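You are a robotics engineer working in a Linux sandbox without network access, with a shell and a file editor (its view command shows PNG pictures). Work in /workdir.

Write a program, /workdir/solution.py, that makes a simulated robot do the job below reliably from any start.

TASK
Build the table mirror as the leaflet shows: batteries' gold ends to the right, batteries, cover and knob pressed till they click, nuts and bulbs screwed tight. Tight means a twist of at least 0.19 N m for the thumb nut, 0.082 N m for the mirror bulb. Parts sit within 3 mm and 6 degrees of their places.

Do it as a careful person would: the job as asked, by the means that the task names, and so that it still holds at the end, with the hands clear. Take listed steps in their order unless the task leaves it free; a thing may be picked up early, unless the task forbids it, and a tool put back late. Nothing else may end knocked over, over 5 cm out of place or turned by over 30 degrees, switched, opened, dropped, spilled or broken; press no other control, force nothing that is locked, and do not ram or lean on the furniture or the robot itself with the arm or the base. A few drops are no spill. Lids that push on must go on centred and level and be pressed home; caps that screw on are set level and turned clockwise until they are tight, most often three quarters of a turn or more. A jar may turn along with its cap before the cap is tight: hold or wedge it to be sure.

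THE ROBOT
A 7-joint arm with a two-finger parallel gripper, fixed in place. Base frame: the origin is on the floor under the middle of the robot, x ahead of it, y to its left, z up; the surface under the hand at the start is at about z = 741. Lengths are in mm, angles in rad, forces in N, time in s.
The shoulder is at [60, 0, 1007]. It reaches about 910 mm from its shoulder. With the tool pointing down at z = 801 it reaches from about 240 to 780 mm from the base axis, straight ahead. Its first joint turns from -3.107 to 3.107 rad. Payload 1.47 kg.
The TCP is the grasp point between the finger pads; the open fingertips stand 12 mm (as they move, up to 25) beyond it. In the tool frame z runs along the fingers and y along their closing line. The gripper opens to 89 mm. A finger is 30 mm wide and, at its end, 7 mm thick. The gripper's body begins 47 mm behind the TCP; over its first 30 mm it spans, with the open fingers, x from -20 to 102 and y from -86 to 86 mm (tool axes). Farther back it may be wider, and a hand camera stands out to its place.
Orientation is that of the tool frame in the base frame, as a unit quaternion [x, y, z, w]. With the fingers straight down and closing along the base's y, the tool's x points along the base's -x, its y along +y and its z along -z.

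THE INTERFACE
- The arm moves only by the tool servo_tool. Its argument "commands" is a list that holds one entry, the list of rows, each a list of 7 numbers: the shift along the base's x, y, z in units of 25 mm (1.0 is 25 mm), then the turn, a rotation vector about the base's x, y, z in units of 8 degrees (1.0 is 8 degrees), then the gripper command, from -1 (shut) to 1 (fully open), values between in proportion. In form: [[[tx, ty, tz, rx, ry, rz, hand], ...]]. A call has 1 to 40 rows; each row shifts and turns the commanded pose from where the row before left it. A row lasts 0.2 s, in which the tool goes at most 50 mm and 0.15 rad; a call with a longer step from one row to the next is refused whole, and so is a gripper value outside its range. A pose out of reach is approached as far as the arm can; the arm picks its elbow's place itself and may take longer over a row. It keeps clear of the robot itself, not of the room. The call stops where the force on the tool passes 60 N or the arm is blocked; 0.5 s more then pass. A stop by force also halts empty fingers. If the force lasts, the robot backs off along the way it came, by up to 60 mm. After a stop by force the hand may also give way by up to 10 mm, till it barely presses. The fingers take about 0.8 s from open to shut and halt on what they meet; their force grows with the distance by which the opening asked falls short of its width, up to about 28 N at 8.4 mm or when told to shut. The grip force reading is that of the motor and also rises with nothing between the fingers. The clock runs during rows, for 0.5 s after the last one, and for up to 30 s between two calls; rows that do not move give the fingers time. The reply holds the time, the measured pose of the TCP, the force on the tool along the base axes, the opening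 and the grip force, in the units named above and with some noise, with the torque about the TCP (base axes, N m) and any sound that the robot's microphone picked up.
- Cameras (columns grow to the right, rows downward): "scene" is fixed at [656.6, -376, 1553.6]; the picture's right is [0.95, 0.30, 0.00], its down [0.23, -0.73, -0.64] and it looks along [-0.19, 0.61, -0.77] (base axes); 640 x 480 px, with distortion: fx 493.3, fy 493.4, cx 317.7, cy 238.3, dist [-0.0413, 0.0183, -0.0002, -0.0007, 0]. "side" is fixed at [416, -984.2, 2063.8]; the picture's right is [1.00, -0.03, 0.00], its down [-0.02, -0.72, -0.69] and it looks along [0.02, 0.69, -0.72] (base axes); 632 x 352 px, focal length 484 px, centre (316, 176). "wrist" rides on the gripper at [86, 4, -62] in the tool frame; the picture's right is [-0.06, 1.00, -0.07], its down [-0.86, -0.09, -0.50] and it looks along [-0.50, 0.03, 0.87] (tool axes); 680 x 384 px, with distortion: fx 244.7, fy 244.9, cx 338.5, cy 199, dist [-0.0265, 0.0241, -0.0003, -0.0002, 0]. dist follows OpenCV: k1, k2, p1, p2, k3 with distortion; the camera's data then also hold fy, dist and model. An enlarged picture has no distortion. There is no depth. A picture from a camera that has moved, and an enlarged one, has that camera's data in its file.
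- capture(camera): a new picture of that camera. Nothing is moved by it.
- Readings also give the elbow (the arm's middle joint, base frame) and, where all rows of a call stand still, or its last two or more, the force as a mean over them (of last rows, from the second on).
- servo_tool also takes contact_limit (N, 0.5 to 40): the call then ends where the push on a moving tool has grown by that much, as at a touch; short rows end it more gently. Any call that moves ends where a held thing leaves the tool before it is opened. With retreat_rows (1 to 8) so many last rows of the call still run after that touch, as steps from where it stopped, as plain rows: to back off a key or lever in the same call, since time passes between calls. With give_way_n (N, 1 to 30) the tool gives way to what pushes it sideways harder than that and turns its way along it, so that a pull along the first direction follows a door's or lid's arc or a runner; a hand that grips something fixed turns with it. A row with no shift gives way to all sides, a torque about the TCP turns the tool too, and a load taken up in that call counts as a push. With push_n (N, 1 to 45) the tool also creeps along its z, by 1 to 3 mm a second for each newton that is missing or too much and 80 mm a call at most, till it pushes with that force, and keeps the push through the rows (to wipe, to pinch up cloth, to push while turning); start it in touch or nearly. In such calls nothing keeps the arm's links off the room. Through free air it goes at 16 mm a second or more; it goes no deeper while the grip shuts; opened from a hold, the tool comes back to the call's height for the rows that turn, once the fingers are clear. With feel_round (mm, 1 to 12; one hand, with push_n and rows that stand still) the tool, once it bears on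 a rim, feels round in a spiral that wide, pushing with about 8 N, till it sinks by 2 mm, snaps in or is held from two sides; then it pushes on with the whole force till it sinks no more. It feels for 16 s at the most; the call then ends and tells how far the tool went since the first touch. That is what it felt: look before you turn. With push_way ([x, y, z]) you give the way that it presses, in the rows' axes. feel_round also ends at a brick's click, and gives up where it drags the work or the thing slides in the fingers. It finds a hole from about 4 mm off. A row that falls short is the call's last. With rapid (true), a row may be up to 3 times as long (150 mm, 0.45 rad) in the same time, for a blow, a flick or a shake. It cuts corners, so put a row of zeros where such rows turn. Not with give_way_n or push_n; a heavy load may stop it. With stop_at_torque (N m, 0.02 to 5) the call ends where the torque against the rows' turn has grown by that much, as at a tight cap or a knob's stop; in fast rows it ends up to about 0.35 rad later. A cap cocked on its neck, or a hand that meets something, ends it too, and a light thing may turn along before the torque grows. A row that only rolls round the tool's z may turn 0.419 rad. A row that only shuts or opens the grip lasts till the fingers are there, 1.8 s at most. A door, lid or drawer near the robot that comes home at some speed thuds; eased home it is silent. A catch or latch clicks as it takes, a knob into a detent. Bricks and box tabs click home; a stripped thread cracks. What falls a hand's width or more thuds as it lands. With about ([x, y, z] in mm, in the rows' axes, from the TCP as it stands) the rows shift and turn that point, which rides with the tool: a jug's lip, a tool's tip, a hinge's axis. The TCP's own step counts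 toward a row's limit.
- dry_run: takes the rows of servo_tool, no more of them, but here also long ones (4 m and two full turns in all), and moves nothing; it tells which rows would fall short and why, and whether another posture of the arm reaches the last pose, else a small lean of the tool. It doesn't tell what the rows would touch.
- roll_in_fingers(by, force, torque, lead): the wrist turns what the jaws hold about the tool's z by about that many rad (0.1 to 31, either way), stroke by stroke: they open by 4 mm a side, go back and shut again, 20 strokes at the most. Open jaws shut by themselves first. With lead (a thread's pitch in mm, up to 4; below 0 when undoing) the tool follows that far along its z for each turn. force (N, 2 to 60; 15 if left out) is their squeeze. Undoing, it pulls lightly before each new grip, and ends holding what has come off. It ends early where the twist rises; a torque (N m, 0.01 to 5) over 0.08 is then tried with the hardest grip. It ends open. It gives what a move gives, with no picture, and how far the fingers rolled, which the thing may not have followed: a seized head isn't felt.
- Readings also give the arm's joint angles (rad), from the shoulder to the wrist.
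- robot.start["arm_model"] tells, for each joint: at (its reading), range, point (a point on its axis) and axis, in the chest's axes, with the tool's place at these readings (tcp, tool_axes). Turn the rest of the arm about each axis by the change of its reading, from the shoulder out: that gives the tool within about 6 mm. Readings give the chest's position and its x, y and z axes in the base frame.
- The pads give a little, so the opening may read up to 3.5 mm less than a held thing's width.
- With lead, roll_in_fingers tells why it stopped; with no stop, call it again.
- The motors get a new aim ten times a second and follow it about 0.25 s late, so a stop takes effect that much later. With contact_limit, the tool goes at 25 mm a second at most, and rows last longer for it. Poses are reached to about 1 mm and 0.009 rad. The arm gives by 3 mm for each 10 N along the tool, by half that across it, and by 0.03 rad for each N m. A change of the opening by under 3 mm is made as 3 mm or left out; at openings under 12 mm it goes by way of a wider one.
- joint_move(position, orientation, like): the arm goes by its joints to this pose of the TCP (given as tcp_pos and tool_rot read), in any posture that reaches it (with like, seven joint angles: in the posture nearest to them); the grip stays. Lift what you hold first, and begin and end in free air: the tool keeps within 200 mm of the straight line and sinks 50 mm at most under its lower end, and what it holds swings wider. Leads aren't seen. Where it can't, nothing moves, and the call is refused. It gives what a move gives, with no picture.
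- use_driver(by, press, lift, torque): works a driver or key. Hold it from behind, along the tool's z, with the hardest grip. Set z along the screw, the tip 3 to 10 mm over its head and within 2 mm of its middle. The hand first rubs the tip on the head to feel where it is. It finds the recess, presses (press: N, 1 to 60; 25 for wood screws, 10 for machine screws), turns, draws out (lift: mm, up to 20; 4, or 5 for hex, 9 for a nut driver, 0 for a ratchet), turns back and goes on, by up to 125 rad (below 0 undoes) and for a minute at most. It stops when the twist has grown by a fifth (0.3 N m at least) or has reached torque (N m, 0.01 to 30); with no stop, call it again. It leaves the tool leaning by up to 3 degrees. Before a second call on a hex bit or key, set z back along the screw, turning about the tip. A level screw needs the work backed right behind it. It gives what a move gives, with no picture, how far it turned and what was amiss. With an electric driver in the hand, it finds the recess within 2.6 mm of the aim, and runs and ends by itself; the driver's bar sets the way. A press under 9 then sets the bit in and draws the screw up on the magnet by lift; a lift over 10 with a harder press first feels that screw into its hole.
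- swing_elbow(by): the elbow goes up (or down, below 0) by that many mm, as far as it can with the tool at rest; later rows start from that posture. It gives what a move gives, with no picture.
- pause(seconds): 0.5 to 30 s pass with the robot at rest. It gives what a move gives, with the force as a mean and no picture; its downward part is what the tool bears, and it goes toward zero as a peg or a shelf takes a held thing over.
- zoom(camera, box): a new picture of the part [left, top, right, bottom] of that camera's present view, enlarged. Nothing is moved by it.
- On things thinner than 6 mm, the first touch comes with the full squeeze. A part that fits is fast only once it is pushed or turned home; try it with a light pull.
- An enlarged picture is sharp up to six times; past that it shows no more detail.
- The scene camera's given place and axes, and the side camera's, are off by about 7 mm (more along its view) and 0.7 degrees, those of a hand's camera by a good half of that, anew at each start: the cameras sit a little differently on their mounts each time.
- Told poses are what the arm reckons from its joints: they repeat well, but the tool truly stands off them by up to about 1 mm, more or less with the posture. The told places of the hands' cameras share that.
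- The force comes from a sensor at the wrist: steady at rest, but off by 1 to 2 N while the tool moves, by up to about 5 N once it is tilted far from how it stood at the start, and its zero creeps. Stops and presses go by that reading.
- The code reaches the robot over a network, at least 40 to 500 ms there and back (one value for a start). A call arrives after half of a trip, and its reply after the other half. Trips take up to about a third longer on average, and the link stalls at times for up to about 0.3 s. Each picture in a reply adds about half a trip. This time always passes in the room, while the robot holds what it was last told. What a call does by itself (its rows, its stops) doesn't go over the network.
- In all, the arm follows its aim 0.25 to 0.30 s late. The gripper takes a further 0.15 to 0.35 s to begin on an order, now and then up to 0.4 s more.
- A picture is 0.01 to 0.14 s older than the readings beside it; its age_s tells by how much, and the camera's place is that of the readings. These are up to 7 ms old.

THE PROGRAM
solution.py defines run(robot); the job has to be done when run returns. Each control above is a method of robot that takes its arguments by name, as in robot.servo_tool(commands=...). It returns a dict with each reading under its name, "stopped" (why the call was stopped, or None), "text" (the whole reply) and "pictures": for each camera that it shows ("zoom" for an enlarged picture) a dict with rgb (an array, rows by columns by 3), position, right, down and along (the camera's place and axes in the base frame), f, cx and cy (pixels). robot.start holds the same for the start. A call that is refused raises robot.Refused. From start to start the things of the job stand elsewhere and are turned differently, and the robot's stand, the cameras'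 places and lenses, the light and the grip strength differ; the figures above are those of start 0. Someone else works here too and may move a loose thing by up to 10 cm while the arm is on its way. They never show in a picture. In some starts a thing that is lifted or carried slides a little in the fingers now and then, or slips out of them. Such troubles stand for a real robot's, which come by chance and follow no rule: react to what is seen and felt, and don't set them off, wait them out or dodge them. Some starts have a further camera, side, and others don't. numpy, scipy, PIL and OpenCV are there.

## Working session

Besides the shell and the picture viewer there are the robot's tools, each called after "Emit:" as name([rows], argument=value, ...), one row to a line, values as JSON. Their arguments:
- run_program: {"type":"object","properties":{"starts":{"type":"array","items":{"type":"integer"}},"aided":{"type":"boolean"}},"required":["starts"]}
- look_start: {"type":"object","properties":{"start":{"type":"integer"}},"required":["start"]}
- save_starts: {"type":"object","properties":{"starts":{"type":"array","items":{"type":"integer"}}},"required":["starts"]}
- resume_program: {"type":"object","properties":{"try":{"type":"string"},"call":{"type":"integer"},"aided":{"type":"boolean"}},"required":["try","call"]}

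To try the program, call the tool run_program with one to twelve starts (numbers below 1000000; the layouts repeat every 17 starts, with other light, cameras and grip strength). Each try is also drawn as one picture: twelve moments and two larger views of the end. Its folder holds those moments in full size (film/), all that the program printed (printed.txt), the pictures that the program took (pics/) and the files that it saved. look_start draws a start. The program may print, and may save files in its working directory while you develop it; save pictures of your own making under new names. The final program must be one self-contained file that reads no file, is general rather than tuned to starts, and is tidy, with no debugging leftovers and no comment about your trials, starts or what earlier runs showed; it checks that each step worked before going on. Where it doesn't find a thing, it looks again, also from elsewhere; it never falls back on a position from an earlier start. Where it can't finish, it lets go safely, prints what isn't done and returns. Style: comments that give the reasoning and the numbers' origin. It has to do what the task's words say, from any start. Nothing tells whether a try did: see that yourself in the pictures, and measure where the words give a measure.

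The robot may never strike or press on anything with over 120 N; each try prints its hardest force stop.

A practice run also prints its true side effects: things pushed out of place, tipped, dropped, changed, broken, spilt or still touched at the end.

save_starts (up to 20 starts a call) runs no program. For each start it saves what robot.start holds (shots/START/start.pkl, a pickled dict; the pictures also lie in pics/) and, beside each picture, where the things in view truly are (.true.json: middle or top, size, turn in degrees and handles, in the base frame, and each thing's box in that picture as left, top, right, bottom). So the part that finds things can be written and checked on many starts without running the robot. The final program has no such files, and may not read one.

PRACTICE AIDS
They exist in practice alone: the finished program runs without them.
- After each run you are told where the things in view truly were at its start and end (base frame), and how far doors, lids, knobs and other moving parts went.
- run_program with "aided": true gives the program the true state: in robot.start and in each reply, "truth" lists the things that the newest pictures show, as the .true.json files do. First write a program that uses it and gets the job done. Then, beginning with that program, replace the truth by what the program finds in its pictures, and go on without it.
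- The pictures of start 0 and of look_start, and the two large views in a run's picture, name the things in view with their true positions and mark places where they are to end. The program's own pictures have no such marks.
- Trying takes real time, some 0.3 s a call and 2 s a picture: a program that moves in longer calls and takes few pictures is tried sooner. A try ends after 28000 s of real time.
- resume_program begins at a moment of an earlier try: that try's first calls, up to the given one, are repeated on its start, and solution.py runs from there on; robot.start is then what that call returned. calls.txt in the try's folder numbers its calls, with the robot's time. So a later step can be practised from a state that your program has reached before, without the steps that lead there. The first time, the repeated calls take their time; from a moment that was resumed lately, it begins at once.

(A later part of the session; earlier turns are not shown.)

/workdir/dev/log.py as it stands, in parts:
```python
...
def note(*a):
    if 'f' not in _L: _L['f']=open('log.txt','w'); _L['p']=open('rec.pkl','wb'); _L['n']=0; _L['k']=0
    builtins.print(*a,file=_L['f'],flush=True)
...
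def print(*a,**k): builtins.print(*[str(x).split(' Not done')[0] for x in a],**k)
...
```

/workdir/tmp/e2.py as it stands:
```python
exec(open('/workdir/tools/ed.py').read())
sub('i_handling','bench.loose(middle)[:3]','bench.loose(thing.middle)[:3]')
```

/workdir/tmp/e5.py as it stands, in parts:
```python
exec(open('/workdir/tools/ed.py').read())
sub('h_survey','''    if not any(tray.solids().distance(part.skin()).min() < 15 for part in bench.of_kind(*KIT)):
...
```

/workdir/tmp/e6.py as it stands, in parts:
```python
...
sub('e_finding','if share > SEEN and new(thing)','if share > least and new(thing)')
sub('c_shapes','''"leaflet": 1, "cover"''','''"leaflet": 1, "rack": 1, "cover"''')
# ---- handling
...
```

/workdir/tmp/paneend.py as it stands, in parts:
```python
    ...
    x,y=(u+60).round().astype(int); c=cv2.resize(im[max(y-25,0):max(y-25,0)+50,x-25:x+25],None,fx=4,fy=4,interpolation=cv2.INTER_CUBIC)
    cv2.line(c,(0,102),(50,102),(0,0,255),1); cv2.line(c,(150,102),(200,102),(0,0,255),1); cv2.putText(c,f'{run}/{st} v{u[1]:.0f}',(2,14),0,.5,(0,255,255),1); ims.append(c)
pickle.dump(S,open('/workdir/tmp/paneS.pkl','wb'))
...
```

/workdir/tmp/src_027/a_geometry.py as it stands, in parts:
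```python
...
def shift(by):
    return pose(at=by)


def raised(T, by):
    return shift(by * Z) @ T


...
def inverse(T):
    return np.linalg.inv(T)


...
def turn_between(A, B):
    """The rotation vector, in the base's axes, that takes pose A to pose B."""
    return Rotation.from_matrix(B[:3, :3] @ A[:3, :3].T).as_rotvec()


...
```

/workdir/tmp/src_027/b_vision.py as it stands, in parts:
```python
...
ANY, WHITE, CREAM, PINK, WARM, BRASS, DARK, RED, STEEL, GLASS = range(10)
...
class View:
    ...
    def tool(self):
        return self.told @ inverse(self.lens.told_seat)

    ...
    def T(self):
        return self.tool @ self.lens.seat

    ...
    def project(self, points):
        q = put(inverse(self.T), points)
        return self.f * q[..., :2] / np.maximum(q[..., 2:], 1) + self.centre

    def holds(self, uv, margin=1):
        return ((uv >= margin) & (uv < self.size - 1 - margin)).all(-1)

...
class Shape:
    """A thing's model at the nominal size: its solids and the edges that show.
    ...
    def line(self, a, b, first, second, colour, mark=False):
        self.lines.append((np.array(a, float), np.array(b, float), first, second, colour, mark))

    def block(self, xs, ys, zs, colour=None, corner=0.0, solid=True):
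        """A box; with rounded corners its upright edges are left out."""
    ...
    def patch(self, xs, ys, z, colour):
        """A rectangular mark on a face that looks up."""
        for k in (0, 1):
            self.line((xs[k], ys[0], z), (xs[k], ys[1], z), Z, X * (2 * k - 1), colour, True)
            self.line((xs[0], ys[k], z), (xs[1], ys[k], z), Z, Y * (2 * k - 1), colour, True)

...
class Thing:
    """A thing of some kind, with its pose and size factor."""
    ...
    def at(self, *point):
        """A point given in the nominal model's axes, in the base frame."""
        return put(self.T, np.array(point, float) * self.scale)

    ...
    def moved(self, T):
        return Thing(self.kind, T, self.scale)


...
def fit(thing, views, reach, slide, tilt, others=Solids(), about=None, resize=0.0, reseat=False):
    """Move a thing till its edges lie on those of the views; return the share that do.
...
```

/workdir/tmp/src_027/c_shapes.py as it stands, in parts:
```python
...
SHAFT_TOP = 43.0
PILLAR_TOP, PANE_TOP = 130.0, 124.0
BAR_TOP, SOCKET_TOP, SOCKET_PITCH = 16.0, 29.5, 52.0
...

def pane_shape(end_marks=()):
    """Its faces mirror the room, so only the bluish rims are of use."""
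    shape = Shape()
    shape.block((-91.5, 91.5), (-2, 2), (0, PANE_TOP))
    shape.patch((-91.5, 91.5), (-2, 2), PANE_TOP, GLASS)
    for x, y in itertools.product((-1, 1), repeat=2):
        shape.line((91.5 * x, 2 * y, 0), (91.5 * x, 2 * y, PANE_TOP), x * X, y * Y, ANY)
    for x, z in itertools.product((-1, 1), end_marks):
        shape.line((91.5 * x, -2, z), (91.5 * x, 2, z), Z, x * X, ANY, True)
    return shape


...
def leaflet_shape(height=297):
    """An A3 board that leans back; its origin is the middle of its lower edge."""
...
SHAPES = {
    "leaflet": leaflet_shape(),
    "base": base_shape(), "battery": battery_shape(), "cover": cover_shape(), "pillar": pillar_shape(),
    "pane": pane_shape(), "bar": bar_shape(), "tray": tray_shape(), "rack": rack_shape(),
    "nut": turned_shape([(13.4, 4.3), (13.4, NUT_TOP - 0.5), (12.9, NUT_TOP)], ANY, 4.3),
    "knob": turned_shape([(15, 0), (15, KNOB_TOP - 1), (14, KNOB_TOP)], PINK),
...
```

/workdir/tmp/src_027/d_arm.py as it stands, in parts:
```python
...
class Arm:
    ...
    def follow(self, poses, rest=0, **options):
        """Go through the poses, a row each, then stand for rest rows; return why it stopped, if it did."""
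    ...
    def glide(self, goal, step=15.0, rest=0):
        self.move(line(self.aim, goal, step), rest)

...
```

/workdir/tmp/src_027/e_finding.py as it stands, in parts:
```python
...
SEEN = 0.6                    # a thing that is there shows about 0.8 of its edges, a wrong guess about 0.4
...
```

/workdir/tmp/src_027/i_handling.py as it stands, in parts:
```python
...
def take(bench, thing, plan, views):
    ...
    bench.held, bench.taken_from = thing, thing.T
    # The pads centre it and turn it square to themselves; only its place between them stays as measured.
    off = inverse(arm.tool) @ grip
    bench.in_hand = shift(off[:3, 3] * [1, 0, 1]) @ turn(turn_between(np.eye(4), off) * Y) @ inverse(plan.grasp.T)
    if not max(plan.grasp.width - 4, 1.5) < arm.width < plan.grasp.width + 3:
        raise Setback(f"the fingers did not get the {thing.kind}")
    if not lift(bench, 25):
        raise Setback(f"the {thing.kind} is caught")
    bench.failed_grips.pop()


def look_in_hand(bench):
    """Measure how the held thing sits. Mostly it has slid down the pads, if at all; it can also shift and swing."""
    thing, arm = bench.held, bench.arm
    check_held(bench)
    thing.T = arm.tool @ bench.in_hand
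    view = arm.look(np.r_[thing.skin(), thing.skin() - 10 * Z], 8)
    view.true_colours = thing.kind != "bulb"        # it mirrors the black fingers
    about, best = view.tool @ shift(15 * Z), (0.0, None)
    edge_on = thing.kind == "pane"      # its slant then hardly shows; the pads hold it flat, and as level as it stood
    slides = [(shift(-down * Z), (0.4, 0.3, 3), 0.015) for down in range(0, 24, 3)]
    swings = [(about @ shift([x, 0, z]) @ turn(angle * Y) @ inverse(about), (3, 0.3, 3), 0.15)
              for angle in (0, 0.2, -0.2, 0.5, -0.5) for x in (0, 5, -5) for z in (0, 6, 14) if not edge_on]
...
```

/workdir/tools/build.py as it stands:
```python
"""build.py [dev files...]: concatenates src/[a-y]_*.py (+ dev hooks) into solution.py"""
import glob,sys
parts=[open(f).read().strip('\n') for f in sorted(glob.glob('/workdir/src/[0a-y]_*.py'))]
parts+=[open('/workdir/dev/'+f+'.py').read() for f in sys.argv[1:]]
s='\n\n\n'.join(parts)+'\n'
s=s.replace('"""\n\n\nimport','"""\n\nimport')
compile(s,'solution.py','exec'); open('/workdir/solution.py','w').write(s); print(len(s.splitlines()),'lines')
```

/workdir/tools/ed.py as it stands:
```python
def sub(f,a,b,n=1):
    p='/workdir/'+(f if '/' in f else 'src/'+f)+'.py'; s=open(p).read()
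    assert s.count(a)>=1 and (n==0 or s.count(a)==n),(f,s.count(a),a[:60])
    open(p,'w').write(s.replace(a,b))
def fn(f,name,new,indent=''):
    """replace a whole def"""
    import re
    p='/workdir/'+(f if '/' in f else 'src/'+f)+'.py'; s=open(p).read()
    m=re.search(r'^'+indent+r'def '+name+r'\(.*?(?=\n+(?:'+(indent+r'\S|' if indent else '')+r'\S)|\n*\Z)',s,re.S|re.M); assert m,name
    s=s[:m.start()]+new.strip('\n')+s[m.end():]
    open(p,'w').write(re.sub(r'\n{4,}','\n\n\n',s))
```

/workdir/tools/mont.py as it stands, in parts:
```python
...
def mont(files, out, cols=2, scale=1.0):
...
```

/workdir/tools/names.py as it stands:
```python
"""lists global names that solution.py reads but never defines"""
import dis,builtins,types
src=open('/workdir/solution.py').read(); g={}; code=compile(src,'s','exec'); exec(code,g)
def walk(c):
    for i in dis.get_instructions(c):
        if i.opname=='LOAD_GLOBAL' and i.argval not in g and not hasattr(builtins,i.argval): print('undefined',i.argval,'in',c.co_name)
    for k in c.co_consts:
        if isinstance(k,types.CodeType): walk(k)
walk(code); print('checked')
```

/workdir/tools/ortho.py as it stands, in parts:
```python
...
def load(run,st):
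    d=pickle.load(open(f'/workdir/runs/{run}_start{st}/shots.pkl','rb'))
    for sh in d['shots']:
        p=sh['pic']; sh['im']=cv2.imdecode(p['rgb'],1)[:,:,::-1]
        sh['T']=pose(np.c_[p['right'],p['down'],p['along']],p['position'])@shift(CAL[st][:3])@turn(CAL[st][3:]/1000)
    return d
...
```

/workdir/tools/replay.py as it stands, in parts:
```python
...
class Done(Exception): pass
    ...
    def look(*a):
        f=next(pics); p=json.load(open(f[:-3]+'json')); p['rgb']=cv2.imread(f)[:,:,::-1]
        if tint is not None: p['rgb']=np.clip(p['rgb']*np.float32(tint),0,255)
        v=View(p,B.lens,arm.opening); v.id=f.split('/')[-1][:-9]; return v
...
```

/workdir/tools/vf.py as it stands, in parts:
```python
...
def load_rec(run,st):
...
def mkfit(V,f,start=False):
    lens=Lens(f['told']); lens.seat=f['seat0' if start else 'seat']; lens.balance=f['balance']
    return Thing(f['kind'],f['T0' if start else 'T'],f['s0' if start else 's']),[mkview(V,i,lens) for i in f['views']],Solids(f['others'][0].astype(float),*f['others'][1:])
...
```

View /workdir/tmp/a.png

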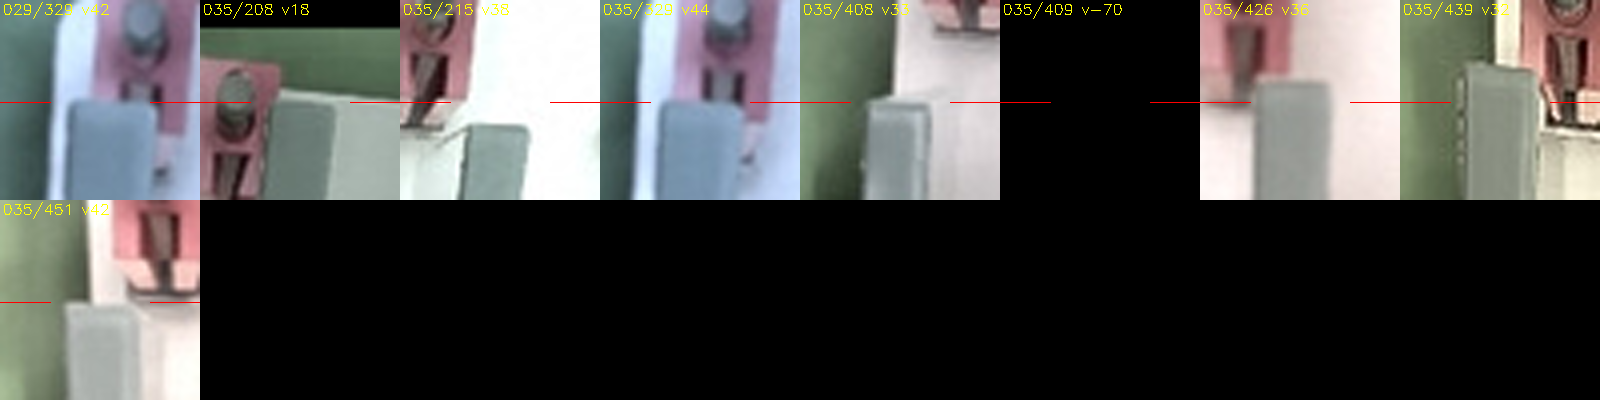

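```bash
cd /workdir && cat > tmp/paneend2.py <<'EOF'
import sys; sys.argv=['x']
exec(open('/workdir/tools/vf.py').read())
S=pickle.load(open('/workdir/tmp/paneS.pkl','rb'))
def variant(n):
    s=pane_shape()
    if n>=1:
        ends=[l for l in s.lines if l[0][0]==l[1][0] and l[0][2]==l[1][2]]
        s.lines+=[(*l[:4],ANY if n==2 else l[4],l[5]) for l in ends]*3
    return s
for n,sx in ((0,0.4),(0,2),(1,2),(2,2)):
  SHAPES['pane']=variant(n); print('variant',n,sx)
  for run,st,f,V in S:
    out=[]
    for dx in (-1.5,-.7,0,.7,1.5):
        t,vs,o=mkfit(V,f,True); v=vs[0]; m0=t.middle; t.T=shift(dx*v.tool[:3,0])@t.T
        sh=fit(t,vs,2.65,(sx,0.3,3),(0,0,0.01),o,f['about']); out.append('%5.2f(%.2f)'%((t.middle-m0)@v.tool[:3,0],sh))
    print(' ',run,st,*out)
EOF
python3 tmp/paneend2.py
```

```text
variant 0 0.4
  029 329 -1.48(0.90) -0.54(0.91) -0.38(0.91)  0.68(0.89)  1.48(0.89)
  035 208 -1.32(0.77) -0.57(0.77) -0.02(0.81)  0.65(0.82)  1.07(0.84)
  035 215 -1.77(0.83) -0.00(0.77)  0.25(0.81)  0.46(0.83)  2.62(0.91)
  035 329 -1.45(0.91) -0.27(0.93) -0.09(0.94)  0.63(0.93)  1.48(0.91)
  035 408 -0.97(0.76) -0.59(0.83) -0.00(0.83)  0.07(0.83)  0.19(0.82)
  035 409 -0.71(0.87) -0.01(0.89)  0.53(0.91)  1.06(0.91)  1.65(0.91)
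  035 426 -2.07(0.64) -1.48(0.66) -0.55(0.66)  0.29(0.72)  1.09(0.75)
  035 439 -1.24(0.82) -0.30(0.84)  0.00(0.87)  1.31(0.84)  1.78(0.84)
  035 451 -1.46(0.56) -0.09(0.70)  0.11(0.63)  0.22(0.66)  0.34(0.72)
variant 0 2
  029 329 -0.51(0.90) -0.50(0.91) -0.49(0.91) -0.49(0.91) -0.48(0.91)
  035 208 -0.50(0.76)  2.91(0.81)  2.38(0.82)  0.61(0.82)  0.64(0.81)
  035 215 -1.83(0.84)  0.32(0.81)  0.34(0.82)  0.35(0.82)  3.46(0.93)
  035 329 -0.13(0.93) -0.14(0.94) -0.12(0.93) -0.12(0.93)  1.14(0.92)
  035 408 -0.18(0.85) -0.14(0.85) -0.14(0.85) -0.05(0.83) -0.05(0.83)
  035 409  1.76(0.92)  1.81(0.91)  1.87(0.91)  1.94(0.92)  2.04(0.91)
  035 426 -4.95(0.53) -3.34(0.51) -0.02(0.51) -3.05(0.71) -0.12(0.67)
  035 439 -1.19(0.82) -0.02(0.86)  1.83(0.87)  2.12(0.85)  2.32(0.85)
  035 451 -1.11(0.57) -0.19(0.77)  3.08(0.80)  0.16(0.63)  0.11(0.56)
variant 1 2
  029 329 -0.50(0.92) -0.50(0.92) -0.49(0.92) -0.49(0.91) -0.49(0.91)
  035 208 -0.51(0.74) -0.06(0.81)  0.68(0.84)  0.67(0.82)  0.70(0.83)
  035 215 -1.85(0.82)  0.20(0.75)  0.34(0.80)  0.35(0.80)  3.45(0.90)
  035 329 -0.12(0.93) -0.13(0.93) -0.12(0.94) -0.12(0.94)  1.12(0.88)
  035 408  0.10(0.83)  0.11(0.83)  0.11(0.83)  0.12(0.83)  0.12(0.83)
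  035 409  1.76(0.92)  1.81(0.91)  1.87(0.91)  1.94(0.92)  2.04(0.91)
  035 426 -4.89(0.51) -0.72(0.49) -2.91(0.72) -0.04(0.71) -0.03(0.71)
  035 439 -1.20(0.80)  0.06(0.85)  1.37(0.84)  1.32(0.84)  1.32(0.84)
  035 451 -1.09(0.57) -0.07(0.75)  0.05(0.75)  0.13(0.64)  0.08(0.59)
variant 2 2
  029 329 -0.52(0.92) -0.52(0.92) -0.51(0.92) -0.51(0.91)  1.87(0.88)
  035 208 -0.68(0.75) -0.04(0.80)  0.69(0.84)  0.66(0.82)  0.69(0.82)
  035 215 -1.87(0.83)  0.18(0.75)  0.34(0.80)  0.35(0.80)  3.45(0.90)
  035 329 -0.14(0.93) -0.14(0.93) -0.13(0.94) -0.14(0.94)  1.05(0.91)
  035 408  0.06(0.83)  0.11(0.84)  0.12(0.84)  0.12(0.84)  0.13(0.83)
  035 409  1.76(0.92)  1.81(0.91)  1.87(0.91)  1.94(0.92)  2.04(0.91)
  035 426 -4.91(0.52) -3.09(0.69)  0.02(0.69)  0.01(0.72) -0.01(0.72)
  035 439 -1.19(0.80)  0.25(0.88)  0.48(0.88)  1.32(0.84)  1.33(0.84)
  035 451  0.04(0.55) -0.03(0.75)  0.06(0.71)  0.13(0.65)  0.06(0.60)
```

```bash
cd /workdir && cat > tmp/e1.py <<'EOF'
exec(open('/workdir/tools/ed.py').read())
sub('i_handling','''    bench.failed_grips.pop()
''','''    bench.failed_grips.pop()
    if thing.kind == "pane":
        look_at_pane_end(bench)


def look_at_pane_end(bench):
    """Measure where along it the pane is held: one end is right under the camera now, with the plain tray behind it."""
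    arm = bench.arm
    seen = bench.held.moved(arm.tool @ bench.in_hand)
    end = max((seen.at(x, 0, PANE_TOP) for x in (-PANE_HALF, PANE_HALF)), key=lambda point: point @ arm.tool[:3, 0])
    view = arm.look(end, 6)
    if view.holds(view.project(end)) and fit(seen, [view], 3, (2, 0.3, 0), 0) > SEEN:
        bench.in_hand[0, 3] = (inverse(view.tool) @ seen.T)[0, 3]
''')
sub('c_shapes','PILLAR_TOP, PANE_TOP = 130.0, 124.0','PILLAR_TOP, PANE_TOP, PANE_HALF = 130.0, 124.0, 91.5')
sub('c_shapes','(-91.5, 91.5)','(-PANE_HALF, PANE_HALF)',2)
sub('c_shapes','91.5 * x','PANE_HALF * x',4)
EOF
python3 tmp/e1.py
cat > dev/paneplay.py <<'EOF'
SEATS=[s for s in SEATS if s.kind in('pillar','pane')]
_let_go=let_go
def let_go(B,o):
    arm=B.arm
    if B.held.kind=='pane':
        arm.glide(raised(arm.aim,3),step=2,rest=3)
        home=arm.aim; t0=arm.tool; way=B.base.T[:3,0]*np.sign(B.base.T[:3,0]@home[:3,0]); f0=arm.force; ends=[]
        for side in (1,-1):
            for k in range(1,18):
                arm.follow([shift(side*0.4*k*way)@home],rest=3)
                if abs((arm.force-f0)@way)>1.2: break
            ends.append((arm.tool-t0)[:3,3]@way); arm.glide(home,step=1,rest=2)
        builtins.print('stops',np.round(ends,1),'offset along tool x %.1f'%-np.mean(ends))
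    _let_go(B,o)
_lape=look_at_pane_end
def look_at_pane_end(B):
    x=B.in_hand[0,3]; note(' > pane_end'); _lape(B); builtins.print('end look moved it by %.2f'%(B.in_hand[0,3]-x))
EOF
python3 tools/build.py log goon paneplay && python3 tools/names.py
```

```text
2186 lines
checked
```

Emit:
run_program(starts=[439,426,215,409])

```text
start 439: the program ran to its end; ended at 122 s after 85 calls; force stops 0; side effects: none; picture: runs/037_start439/film.png
truly, at the start (base frame, mm): table mirror base middle [445.0, 454.0, 836.0], turned -19.0 degrees; grooved pillar middle [123.0, 646.0, 810.0], turned -46.0 degrees; grooved pillar middle [189.0, 534.0, 810.0], turned -63.0 degrees; mirror pane middle [231.0, 643.0, 807.0], turned 118.0 degrees; light bar middle [117.0, 578.0, 769.0], turned 122.0 degrees; brush cup middle [657.0, 83.0, 774.0], turned 22.0 degrees; battery middle [549.0, 202.0, 758.0], turned 141.0 degrees; battery middle [521.0, 169.0, 754.0], turned 72.0 degrees; battery cover middle [589.0, 118.0, 754.0], turned 57.0 degrees; thumb nut middle [565.0, 233.0, 754.0], turned -92.0 degrees; thumb nut middle [604.0, 207.0, 754.0], turned 101.0 degrees; mirror bulb middle [613.0, 281.0, 780.0], turned 160.0 degrees; mirror bulb middle [670.0, 235.0, 780.0], turned -177.0 degrees; mirror bulb middle [759.0, 162.0, 777.0], turned -84.0 degrees; dimmer knob middle [688.0, 139.0, 755.0], turned -40.0 degrees; mirror frame tray middle [161.0, 606.0, 755.0], turned -62.0 degrees
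truly, at the end (base frame, mm): table mirror base middle [445.0, 454.0, 836.0], turned -19.0 degrees; grooved pillar middle [123.0, 646.0, 810.0], turned -46.0 degrees; grooved pillar middle [189.0, 534.0, 810.0], turned -63.0 degrees; mirror pane middle [231.0, 643.0, 807.0], turned 118.0 degrees; light bar middle [117.0, 578.0, 769.0], turned 122.0 degrees; brush cup middle [657.0, 83.0, 774.0], turned 22.0 degrees; battery middle [549.0, 202.0, 758.0], turned 141.0 degrees; battery middle [521.0, 169.0, 754.0], turned 72.0 degrees; battery cover middle [589.0, 118.0, 754.0], turned 57.0 degrees; thumb nut middle [565.0, 233.0, 754.0], turned -92.0 degrees; thumb nut middle [604.0, 207.0, 754.0], turned 101.0 degrees; mirror bulb middle [613.0, 281.0, 780.0], turned 160.0 degrees; mirror bulb middle [670.0, 235.0, 780.0], turned -177.0 degrees; mirror bulb middle [759.0, 162.0, 777.0], turned -84.0 degrees; dimmer knob middle [688.0, 139.0, 755.0], turned -40.0 degrees; bulb and battery tray middle [623.0, 179.0, 752.0], turned -39.0 degrees
exception ^^
    return umr_minimum(a, axis, None, out, keepdims, initial, where)
ValueError: zero-size array to reduction operation minimum which has no identity

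start 426: the program ran to its end; ended at 129 s after 85 calls; force stops 0; side effects: none; picture: runs/037_start426/film.png
truly, at the start (base frame, mm): table mirror base middle [447.0, 401.0, 845.0], turned -40.0 degrees; grooved pillar middle [89.0, 646.0, 817.0], turned -54.0 degrees; grooved pillar middle [236.0, 575.0, 817.0], turned -57.0 degrees; mirror pane middle [206.0, 666.0, 814.0], turned 143.0 degrees; light bar middle [104.0, 549.0, 771.0], turned 133.0 degrees; brush cup middle [741.0, 73.0, 777.0], turned -11.0 degrees; battery middle [619.0, 307.0, 755.0], turned -126.0 degrees; battery middle [578.0, 162.0, 755.0], turned -96.0 degrees; battery cover middle [645.0, 146.0, 755.0], turned -87.0 degrees; thumb nut middle [751.0, 207.0, 755.0], turned -66.0 degrees; thumb nut middle [690.0, 220.0, 755.0], turned -180.0 degrees; mirror bulb middle [659.0, 303.0, 784.0], turned 90.0 degrees; mirror bulb middle [730.0, 262.0, 784.0], turned -144.0 degrees; mirror bulb middle [812.0, 166.0, 762.0], turned -43.0 degrees; dimmer knob middle [617.0, 234.0, 756.0], turned -47.0 degrees; mirror frame tray middle [153.0, 596.0, 756.0], turned -37.0 degrees
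truly, at the end (base frame, mm): table mirror base middle [447.0, 401.0, 845.0], turned -40.0 degrees; grooved pillar middle [89.0, 646.0, 817.0], turned -54.0 degrees; grooved pillar middle [236.0, 575.0, 817.0], turned -57.0 degrees; mirror pane middle [206.0, 666.0, 814.0], turned 143.0 degrees; light bar middle [104.0, 549.0, 771.0], turned 133.0 degrees; brush cup middle [741.0, 73.0, 777.0], turned -11.0 degrees; battery middle [619.0, 307.0, 755.0], turned -126.0 degrees; battery middle [578.0, 162.0, 755.0], turned -96.0 degrees; battery cover middle [645.0, 146.0, 755.0], turned -87.0 degrees; thumb nut middle [751.0, 207.0, 755.0], turned -66.0 degrees; thumb nut middle [690.0, 220.0, 755.0], turned -180.0 degrees; mirror bulb middle [659.0, 303.0, 784.0], turned 90.0 degrees; mirror bulb middle [730.0, 262.0, 784.0], turned -144.0 degrees; mirror bulb middle [812.0, 166.0, 762.0], turned -43.0 degrees; dimmer knob middle [617.0, 234.0, 756.0], turned -47.0 degrees; mirror frame tray middle [153.0, 596.0, 756.0], turned -37.0 degrees
exception ^^
    return umr_minimum(a, axis, None, out, keepdims, initial, where)
ValueError: zero-size array to reduction operation minimum which has no identity

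start 215: the program ran to its end; ended at 123 s after 85 calls; force stops 0; side effects: none; picture: runs/037_start215/film.png
truly, at the start (base frame, mm): table mirror base middle [494.0, 229.0, 847.0], turned -52.0 degrees; grooved pillar middle [234.0, 475.0, 820.0], turned -55.0 degrees; grooved pillar middle [277.0, 377.0, 820.0], turned -71.0 degrees; mirror pane middle [305.0, 467.0, 817.0], turned 121.0 degrees; light bar middle [199.0, 396.0, 778.0], turned 109.0 degrees; brush cup middle [641.0, -175.0, 783.0], turned 25.0 degrees; battery middle [563.0, -26.0, 762.0], turned -133.0 degrees; battery middle [673.0, -83.0, 762.0], turned 131.0 degrees; battery cover middle [585.0, -111.0, 762.0], turned 43.0 degrees; thumb nut middle [726.0, -129.0, 762.0], turned 23.0 degrees; thumb nut middle [651.0, -14.0, 762.0], turned -143.0 degrees; mirror bulb middle [667.0, 136.0, 763.0], turned 52.0 degrees; mirror bulb middle [693.0, -9.0, 789.0], turned 65.0 degrees; mirror bulb middle [767.0, -103.0, 786.0], turned -43.0 degrees; dimmer knob middle [575.0, 39.0, 763.0], turned -71.0 degrees; bulb and battery tray middle [637.0, -61.0, 760.0], turned -47.0 degrees
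truly, at the end (base frame, mm): table mirror base middle [494.0, 229.0, 847.0], turned -52.0 degrees; grooved pillar middle [234.0, 475.0, 820.0], turned -55.0 degrees; grooved pillar middle [277.0, 377.0, 820.0], turned -71.0 degrees; mirror pane middle [305.0, 467.0, 817.0], turned 121.0 degrees; light bar middle [199.0, 396.0, 778.0], turned 109.0 degrees; brush cup middle [641.0, -175.0, 783.0], turned 25.0 degrees; battery middle [563.0, -26.0, 762.0], turned -133.0 degrees; battery middle [673.0, -83.0, 762.0], turned 131.0 degrees; battery cover middle [585.0, -111.0, 762.0], turned 43.0 degrees; thumb nut middle [726.0, -129.0, 762.0], turned 23.0 degrees; thumb nut middle [651.0, -14.0, 762.0], turned -143.0 degrees; mirror bulb middle [667.0, 136.0, 763.0], turned 52.0 degrees; mirror bulb middle [693.0, -9.0, 789.0], turned 65.0 degrees; mirror bulb middle [767.0, -103.0, 786.0], turned -43.0 degrees; dimmer knob middle [575.0, 39.0, 763.0], turned -71.0 degrees; mirror frame tray middle [234.0, 424.0, 763.0], turned -59.0 degrees
exception ^^
    return umr_minimum(a, axis, None, out, keepdims, initial, where)
ValueError: zero-size array to reduction operation minimum which has no identity

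start 409: the program ran to its end; ended at 147 s after 85 calls; force stops 0; side effects: none; picture: runs/037_start409/film.png
truly, at the start (base frame, mm): table mirror base middle [447.0, 401.0, 845.0], turned -40.0 degrees; grooved pillar middle [89.0, 646.0, 817.0], turned -54.0 degrees; grooved pillar middle [236.0, 575.0, 817.0], turned -57.0 degrees; mirror pane middle [206.0, 666.0, 814.0], turned 143.0 degrees; light bar middle [104.0, 549.0, 771.0], turned 133.0 degrees; brush cup middle [741.0, 73.0, 777.0], turned -11.0 degrees; battery middle [619.0, 307.0, 755.0], turned -126.0 degrees; battery middle [578.0, 162.0, 755.0], turned -96.0 degrees; battery cover middle [645.0, 146.0, 755.0], turned -87.0 degrees; thumb nut middle [751.0, 207.0, 755.0], turned -66.0 degrees; thumb nut middle [690.0, 220.0, 755.0], turned -180.0 degrees; mirror bulb middle [659.0, 303.0, 784.0], turned 90.0 degrees; mirror bulb middle [730.0, 262.0, 784.0], turned -144.0 degrees; mirror bulb middle [811.0, 163.0, 762.0], turned -59.0 degrees; dimmer knob middle [617.0, 234.0, 756.0], turned -47.0 degrees
truly, at the end (base frame, mm): table mirror base middle [447.0, 401.0, 845.0], turned -40.0 degrees; grooved pillar middle [89.0, 646.0, 817.0], turned -54.0 degrees; grooved pillar middle [236.0, 575.0, 817.0], turned -57.0 degrees; mirror pane middle [206.0, 666.0, 814.0], turned 143.0 degrees; light bar middle [104.0, 549.0, 771.0], turned 133.0 degrees; brush cup middle [741.0, 73.0, 777.0], turned -11.0 degrees; battery middle [619.0, 307.0, 755.0], turned -126.0 degrees; battery middle [578.0, 162.0, 755.0], turned -96.0 degrees; battery cover middle [645.0, 146.0, 755.0], turned -87.0 degrees; thumb nut middle [751.0, 207.0, 755.0], turned -66.0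 degrees; thumb nut middle [690.0, 220.0, 755.0], turned -180.0 degrees; mirror bulb middle [659.0, 303.0, 784.0], turned 90.0 degrees; mirror bulb middle [730.0, 262.0, 784.0], turned -144.0 degrees; mirror bulb middle [811.0, 163.0, 762.0], turned -59.0 degrees; dimmer knob middle [617.0, 234.0, 756.0], turned -47.0 degrees; mirror frame tray middle [153.0, 596.0, 756.0], turned -37.0 degrees
exception ^^
    return umr_minimum(a, axis, None, out, keepdims, initial, where)
ValueError: zero-size array to reduction operation minimum which has no identity
```

```bash
cd /workdir && grep -B1 -A1 "line .*, in ease" runs/037_start439/log.txt | head -5; sed -i "1s/.*/_mount=mount\ndef mount(B,s):\n    if s.kind in('pillar','pane'): _mount(B,s)/" dev/paneplay.py && python3 tools/build.py log goon paneplay
```

```text
                                                                                      ~~~~^^^^
  File "solution.py", line 1787, in ease
    for seat in SEATS for kind, grip in (("nut", 26), ("bulb", 52)) if seat.kind == kind]).min()
2188 lines
```

Emit:
run_program(starts=[439,426,215])

```text
start 439: the program ran to its end; ended at 317 s after 205 calls; force stops 0; side effects: none; picture: runs/038_start439/film.png
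truly, at the start (base frame, mm): table mirror base middle [445.0, 454.0, 836.0], turned -19.0 degrees; grooved pillar middle [123.0, 646.0, 810.0], turned -46.0 degrees; grooved pillar middle [189.0, 534.0, 810.0], turned -63.0 degrees; mirror pane middle [231.0, 643.0, 807.0], turned 118.0 degrees; light bar middle [117.0, 578.0, 769.0], turned 122.0 degrees; brush cup middle [657.0, 83.0, 774.0], turned 22.0 degrees; battery middle [549.0, 202.0, 758.0], turned 141.0 degrees; battery middle [521.0, 169.0, 754.0], turned 72.0 degrees; battery cover middle [589.0, 118.0, 754.0], turned 57.0 degrees; thumb nut middle [565.0, 233.0, 754.0], turned -92.0 degrees; thumb nut middle [604.0, 207.0, 754.0], turned 101.0 degrees; mirror bulb middle [613.0, 281.0, 780.0], turned 160.0 degrees; mirror bulb middle [670.0, 235.0, 780.0], turned -177.0 degrees; mirror bulb middle [759.0, 162.0, 777.0], turned -84.0 degrees; dimmer knob middle [688.0, 139.0, 755.0], turned -40.0 degrees; mirror frame tray middle [161.0, 606.0, 755.0], turned -62.0 degrees
truly, at the end (base frame, mm): table mirror base middle [445.0, 454.0, 836.0], turned -19.0 degrees; grooved pillar middle [550.0, 464.0, 836.0], turned 161.0 degrees; grooved pillar middle [368.0, 526.0, 836.0], turned -19.0 degrees; mirror pane middle [460.0, 495.0, 837.0], turned -19.0 degrees; light bar middle [117.0, 578.0, 769.0], turned 122.0 degrees; brush cup middle [657.0, 83.0, 774.0], turned 22.0 degrees; battery middle [549.0, 202.0, 758.0], turned 141.0 degrees; battery middle [521.0, 169.0, 754.0], turned 72.0 degrees; battery cover middle [589.0, 118.0, 754.0], turned 57.0 degrees; thumb nut middle [565.0, 233.0, 754.0], turned -92.0 degrees; thumb nut middle [604.0, 207.0, 754.0], turned 101.0 degrees; mirror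 bulb middle [613.0, 281.0, 780.0], turned 160.0 degrees; mirror bulb middle [670.0, 235.0, 780.0], turned -177.0 degrees; mirror bulb middle [759.0, 162.0, 777.0], turned -84.0 degrees; dimmer knob middle [688.0, 139.0, 755.0], turned -40.0 degrees; table mirror leaflet middle [738.0, 540.0, 875.0], turned -44.0 degrees
end look moved it by -0.84
stops [ 0.7 -4.6] offset along tool x 2.0
The table mirror is built. Twists borne, in N m: .

start 426: the program ran to its end; ended at 330 s after 207 calls; force stops 0; side effects: none; picture: runs/038_start426/film.png
truly, at the start (base frame, mm): table mirror base middle [447.0, 401.0, 845.0], turned -40.0 degrees; grooved pillar middle [89.0, 646.0, 817.0], turned -54.0 degrees; grooved pillar middle [236.0, 575.0, 817.0], turned -57.0 degrees; mirror pane middle [206.0, 666.0, 814.0], turned 143.0 degrees; light bar middle [104.0, 549.0, 771.0], turned 133.0 degrees; brush cup middle [741.0, 73.0, 777.0], turned -11.0 degrees; battery middle [619.0, 307.0, 755.0], turned -126.0 degrees; battery middle [578.0, 162.0, 755.0], turned -96.0 degrees; battery cover middle [645.0, 146.0, 755.0], turned -87.0 degrees; thumb nut middle [751.0, 207.0, 755.0], turned -66.0 degrees; thumb nut middle [690.0, 220.0, 755.0], turned -180.0 degrees; mirror bulb middle [659.0, 303.0, 784.0], turned 90.0 degrees; mirror bulb middle [730.0, 262.0, 784.0], turned -144.0 degrees; mirror bulb middle [812.0, 166.0, 762.0], turned -43.0 degrees; dimmer knob middle [617.0, 234.0, 756.0], turned -47.0 degrees; mirror frame tray middle [153.0, 596.0, 756.0], turned -37.0 degrees
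truly, at the end (base frame, mm): table mirror base middle [447.0, 401.0, 845.0], turned -40.0 degrees; grooved pillar middle [560.0, 369.0, 845.0], turned 140.0 degrees; grooved pillar middle [397.0, 506.0, 845.0], turned -40.0 degrees; mirror pane middle [479.0, 437.0, 847.0], turned -40.0 degrees; light bar middle [104.0, 549.0, 771.0], turned 133.0 degrees; brush cup middle [741.0, 73.0, 777.0], turned -11.0 degrees; battery middle [619.0, 307.0, 755.0], turned -126.0 degrees; battery middle [578.0, 162.0, 755.0], turned -96.0 degrees; battery cover middle [645.0, 146.0, 755.0], turned -87.0 degrees; thumb nut middle [751.0, 207.0, 755.0], turned -66.0 degrees; thumb nut middle [690.0, 220.0, 755.0], turned -180.0 degrees; mirror bulb middle [659.0, 303.0, 784.0], turned 90.0 degrees; mirror bulb middle [730.0, 262.0, 784.0], turned -144.0 degrees; mirror bulb middle [812.0, 166.0, 762.0], turned -43.0 degrees; dimmer knob middle [617.0, 234.0, 756.0], turned -47.0 degrees
end look moved it by -1.08
stops [ 1.2 -4.5] offset along tool x 1.7
The table mirror is built. Twists borne, in N m: .

start 215: the program ran to its end; ended at 320 s after 208 calls; force stops 0; side effects: none; picture: runs/038_start215/film.png
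truly, at the start (base frame, mm): table mirror base middle [494.0, 229.0, 847.0], turned -52.0 degrees; grooved pillar middle [234.0, 475.0, 820.0], turned -55.0 degrees; grooved pillar middle [277.0, 377.0, 820.0], turned -71.0 degrees; mirror pane middle [305.0, 467.0, 817.0], turned 121.0 degrees; light bar middle [199.0, 396.0, 778.0], turned 109.0 degrees; brush cup middle [641.0, -175.0, 783.0], turned 25.0 degrees; battery middle [563.0, -26.0, 762.0], turned -133.0 degrees; battery middle [673.0, -83.0, 762.0], turned 131.0 degrees; battery cover middle [585.0, -111.0, 762.0], turned 43.0 degrees; thumb nut middle [726.0, -129.0, 762.0], turned 23.0 degrees; thumb nut middle [651.0, -14.0, 762.0], turned -143.0 degrees; mirror bulb middle [667.0, 136.0, 763.0], turned 52.0 degrees; mirror bulb middle [693.0, -9.0, 789.0], turned 65.0 degrees; mirror bulb middle [767.0, -103.0, 786.0], turned -43.0 degrees; dimmer knob middle [575.0, 39.0, 763.0], turned -71.0 degrees; bulb and battery tray middle [637.0, -61.0, 760.0], turned -47.0 degrees
truly, at the end (base frame, mm): table mirror base middle [495.0, 230.0, 847.0], turned -52.0 degrees; grooved pillar middle [591.0, 178.0, 847.0], turned 128.0 degrees; grooved pillar middle [468.0, 336.0, 847.0], turned -52.0 degrees; mirror pane middle [530.0, 256.0, 849.0], turned 128.0 degrees; light bar middle [199.0, 396.0, 778.0], turned 109.0 degrees; brush cup middle [641.0, -175.0, 783.0], turned 25.0 degrees; battery middle [563.0, -26.0, 762.0], turned -133.0 degrees; battery middle [673.0, -83.0, 762.0], turned 131.0 degrees; battery cover middle [585.0, -111.0, 762.0], turned 43.0 degrees; thumb nut middle [726.0, -129.0, 762.0], turned 23.0 degrees; thumb nut middle [651.0, -14.0, 762.0], turned -143.0 degrees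; mirror bulb middle [667.0, 136.0, 763.0], turned 52.0 degrees; mirror bulb middle [693.0, -9.0, 789.0], turned 65.0 degrees; mirror bulb middle [767.0, -103.0, 786.0], turned -43.0 degrees; dimmer knob middle [575.0, 39.0, 763.0], turned -71.0 degrees; table mirror leaflet middle [845.0, 248.0, 882.0], turned -60.0 degrees
end look moved it by -1.38
stops [ 1.8 -3.8] offset along tool x 1.0
The table mirror is built. Twists borne, in N m: .
```

```bash
cd /workdir && A=""; for s in 439 426 215; do n=$(grep -A1 pane_end runs/038_start$s/log.txt | awk '/fit/{print $2}'); grep -A1 pane_end runs/038_start$s/log.txt | tail -1; awk '/pane_end/,0' runs/038_start$s/log.txt | grep -E "< look_in|< lower|< track|servo (7|40) " | cut -c1-150; A="$A s$s f$n"; done; python3 tools/vf.py 038 439 3 0.7 $A
```

```text
  fit 166 pane v84+1 r 3 share 0.97 at [232.67 642.61 832.63] moved [ 0.37 -0.68  0.  ] turn [ 0.  0. -0.] 
 < look_in_hand (array([-0.87,  0.32, 58.86]), array([  0.2,  -0. , -57.3])) cpu 0.2
 < track_base (True, array([446.23, 454.01, 742.6 ]), np.float64(-18.442823768459867)) cpu 0.1
   . 266.4 servo 7  [460.5, 494.6, 1056.6] err [ 0.01 -0.06 -0.18] F [-0.3 -0.1 -0.9] M [0.02, -0.04, 0.02] w 3.9 25.3 q3,7 -0.024 1.211 
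   . 275.0 servo 40 {'contact_limit': 6} [461.0, 495.0, 936.2] err [ 0.51  0.34 -1.74] F [ 0.   0.1 -1. ] M [-0.01, 0.01, 0.02] w 3.9 26.3 q3,7 -0.019
 < lower (True, array([ 0.32, 44.97, 33.64])) cpu 0.0
 < track_base (True, array([446.25, 454.11, 742.6 ]), np.float64(-18.401810490020864)) cpu 0.1
  fit 172 pane v84+1 r 3 share 0.94 at [206.98 665.94 839.01] moved [ 0.6  -0.72 -0.  ] turn [0. 0. 0.] 
 < look_in_hand (array([-2.13,  0.22, 64.49]), array([ -0.11,  -0.  , -57.3 ])) cpu 0.2
 < track_base (True, array([447.09, 400.68, 741.98]), np.float64(-40.2838468693187)) cpu 0.1
   . 276.2 servo 7  [479.4, 435.4, 1090.2] err [-0.34 -0.33  0.32] F [ 0.1 -0.3 -1.4] M [0.03, 0.01, 0.0] w 4.4 26.0 q3,7 0.0 1.501 
   . 284.9 servo 40 {'contact_limit': 6} [479.7, 435.8, 969.8] err [-0.04  0.07 -1.57] F [ 0.2 -0.4 -1.4] M [0.06, 0.02, 0.0] w 4.4 25.9 q3,7 0.003 1.
 < lower (True, array([ 0.2 , 44.96, 34.32])) cpu 0.0
 < track_base (True, array([447.01, 400.85, 741.98]), np.float64(-40.17131936439461)) cpu 0.1
   . 330.1 servo 7  [464.7, 449.0, 1120.7] err [ 0.27  0.4  -1.28] F [ 0.  -0.4 -0.4] M [0.06, 0.0, 0.0] w 10.0 0.1 q3,7 0.019 1.539 
  fit 173 pane v84+1 r 3 share 0.98 at [305.25 467.53 843.52] moved [-0.58  1.02  0.  ] turn [-0.  0. -0.] 
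 < look_in_hand (array([-0.59, -0.09, 60.76]), array([ -0.21,  -0.  , -57.3 ])) cpu 0.2
 < track_base (True, array([495.2 , 229.84, 751.09]), np.float64(-51.95035542261069)) cpu 0.1
   . 274.3 servo 40 {'contact_limit': 6} [530.8, 256.9, 957.0] err [ 0.14  0.34 -1.15] F [ 0.2  0.  -1.2] M [0.0, 0.03, 0.0] w 3.9 25.7 q3,7 0.003 1.4
 < lower (True, array([ 0.29, 44.64, 33.41])) cpu 0.0
   . 311.8 servo 7  [530.8, 256.6, 911.4] err [0.14 0.04 0.1 ] F [ 0.09  0.25 -1.2 ] M [-0.06, 0.03, -0.01] w 3.9 26.1 q3,7 0.005 1.407 
 < track_base (True, array([495.35, 230.  , 751.09]), np.float64(-51.96409155694254)) cpu 0.1
```

View /workdir/tmp/a.png

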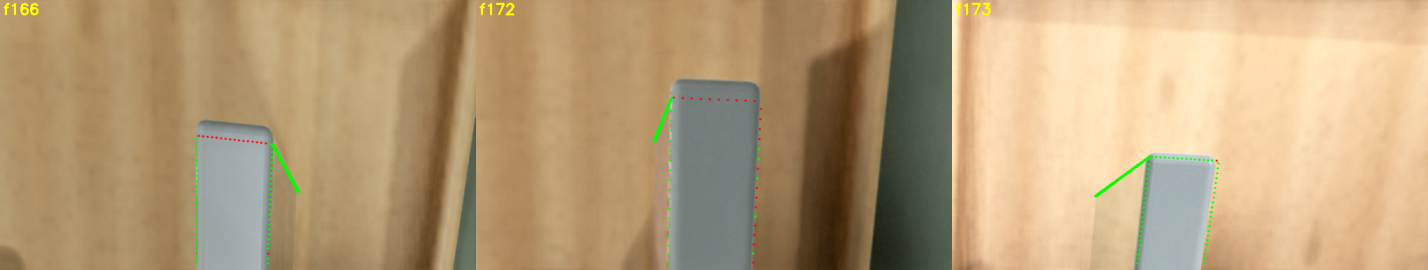

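```bash
cd /workdir && cat > tmp/e1.py <<'EOF'
exec(open('/workdir/tools/ed.py').read())
sub('c_shapes','''def pane_shape(end_marks=()):
    """Its faces mirror the room, so only the bluish rims are of use."""
    shape = Shape()
    shape.block((-PANE_HALF, PANE_HALF), (-2, 2), (0, PANE_TOP))
    shape.patch((-PANE_HALF, PANE_HALF), (-2, 2), PANE_TOP, GLASS)
''','''def rim_shape():
    """The pane, with the edges of its upper rim alone."""
    shape = Shape()
    shape.block((-PANE_HALF, PANE_HALF), (-2, 2), (0, PANE_TOP))
    shape.patch((-PANE_HALF, PANE_HALF), (-2, 2), PANE_TOP, GLASS)
    return shape


def pane_shape(end_marks=()):
    """Its faces mirror the room, so only the bluish rims are of use."""
    shape = rim_shape()
''')
sub('c_shapes','''    "leaflet": leaflet_shape(),
''','''    "leaflet": leaflet_shape(), "rim": rim_shape(),
''')
fn('i_handling','look_at_pane_end','''
def look_at_pane_end(bench):
    """Measure where along its length the pane is held, since the grooves leave it 2.6 of the task's 3 mm.

    One end of its rim is right under the camera now, with the plain tray behind it.
    """
    arm = bench.arm
    rim = Thing("rim", arm.tool @ bench.in_hand, bench.scale)
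    end = max((rim.at(x, 0, PANE_TOP) for x in (-PANE_HALF, PANE_HALF)), key=lambda point: point @ arm.tool[:3, 0])
    view = arm.look(end, 6)
    if view.holds(view.project(end)) and fit(rim, [view], 3, (2, 0.3, 0), 0) > SEEN:
        bench.in_hand[0, 3] = (inverse(view.tool) @ rim.T)[0, 3]
''')
EOF
python3 tmp/e1.py
cat > tmp/paneend3.py <<'EOF'
import sys; sys.argv=['x']
exec(open('/workdir/tools/vf.py').read())
for st,k in ((439,166),(426,172),(215,173)):
    V,F,_=load_rec('038',st); f=F[k]; f['kind']='rim'; out=[]
    for dx in (-2.5,-1.5,-.7,0,.7,1.5,2.5):
        t,vs,o=mkfit(V,f,True); v=vs[0]; m0=t.middle; t.T=shift(dx*v.tool[:3,0])@t.T
        sh=fit(t,vs,3,(2,0.3,0),0); out.append('%5.2f(%.2f)'%((t.middle-m0)@v.tool[:3,0],sh))
    print(st,*out)
EOF
python3 tmp/paneend3.py
```

```text
439 -2.50(0.54) -0.10(0.91) -0.09(0.93) -0.09(0.92) -0.09(0.92) -0.09(0.92)  2.50(0.54)
426 -2.17(0.59) -0.06(0.81) -0.03(0.79) -0.03(0.79) -0.05(0.81) -0.03(0.78)  2.50(0.50)
215 -0.94(0.94) -0.86(0.90) -0.88(0.88) -0.87(0.88) -0.88(0.88)  1.50(0.54)  2.79(0.50)
```

```bash
cd /workdir && sed -i 's/view = arm.look(end, 6)/view = arm.look(end, 10)/' src/i_handling.py && cat > tmp/paneend4.py <<'EOF'
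import sys; sys.argv=['x']
exec(open('/workdir/tools/vf.py').read())
ims=[]
for st,k in ((439,166),(426,172),(215,173)):
    V,F,_=load_rec('038',st); f=F[k]; f['kind']='rim'
    t,vs,o=mkfit(V,f,True); fit(t,vs,3,(2,0.3,0),0); ih=inverse(vs[0].tool)@t.T
    print(st,'seat',f['seat'][:3,3],'told',f['told'][:3,3],np.degrees(turn_between(f['told'],f['seat'])),'scale',f['s'])
    f=F[k+1]; t,vs,o=mkfit(V,f); v=vs[0]; t.T=v.tool@ih
    end=min([t.at(s*91.5,0,PANE_TOP) for s in(-1,1)],key=lambda p:np.linalg.norm(p-v.eye)); u=v.project(end)
    im=cv2.imdecode(V[f['views'][0]][0]['rgb'],1); im=cv2.copyMakeBorder(im,60,60,60,60,cv2.BORDER_CONSTANT)
    x,y=(u+60).round().astype(int); c=cv2.resize(im[y-25:y+25,x-25:x+25],None,fx=4,fy=4,interpolation=cv2.INTER_CUBIC)
    cv2.line(c,(0,102),(50,102),(0,0,255),1); cv2.line(c,(150,102),(200,102),(0,0,255),1); cv2.putText(c,f'{st} v{u[1]:.0f}',(2,14),0,.5,(0,255,255),1); ims.append(c)
    V,F,_=load_rec('035',st); f=F[max(F)]; print('  035 seat',f['seat'][:3,3],np.degrees(turn_between(f['told'],f['seat'])),f['s'])
mont(ims,'/workdir/tmp/a.png',3,1.0)
EOF
python3 tmp/paneend4.py
```

```text
439 seat [ 85.71   3.92 -57.96] told [ 86.    4.9 -61.4] [ 0.21 -0.08 -0.09] scale 0.9717608339135391
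  035 seat [ 85.73   3.68 -57.67] [ 0.18 -0.1  -0.14] 0.9714051170244169
426 seat [ 94.56  -3.17 -66.23] told [ 91.9  -5.9 -62.4] [-0.04 -0.2  -0.16] scale 1.0822302263045624
  035 seat [ 94.64  -3.15 -65.56] [-0.04 -0.21 -0.19] 1.0815014935940768
215 seat [ 88.38  -6.51 -66.58] told [ 88.59  -4.45 -61.37] [0.04 0.04 0.12] scale 1.0109571817641794
  035 seat [ 88.43  -6.59 -66.24] [0.04 0.02 0.08] 1.0100557432978376
```

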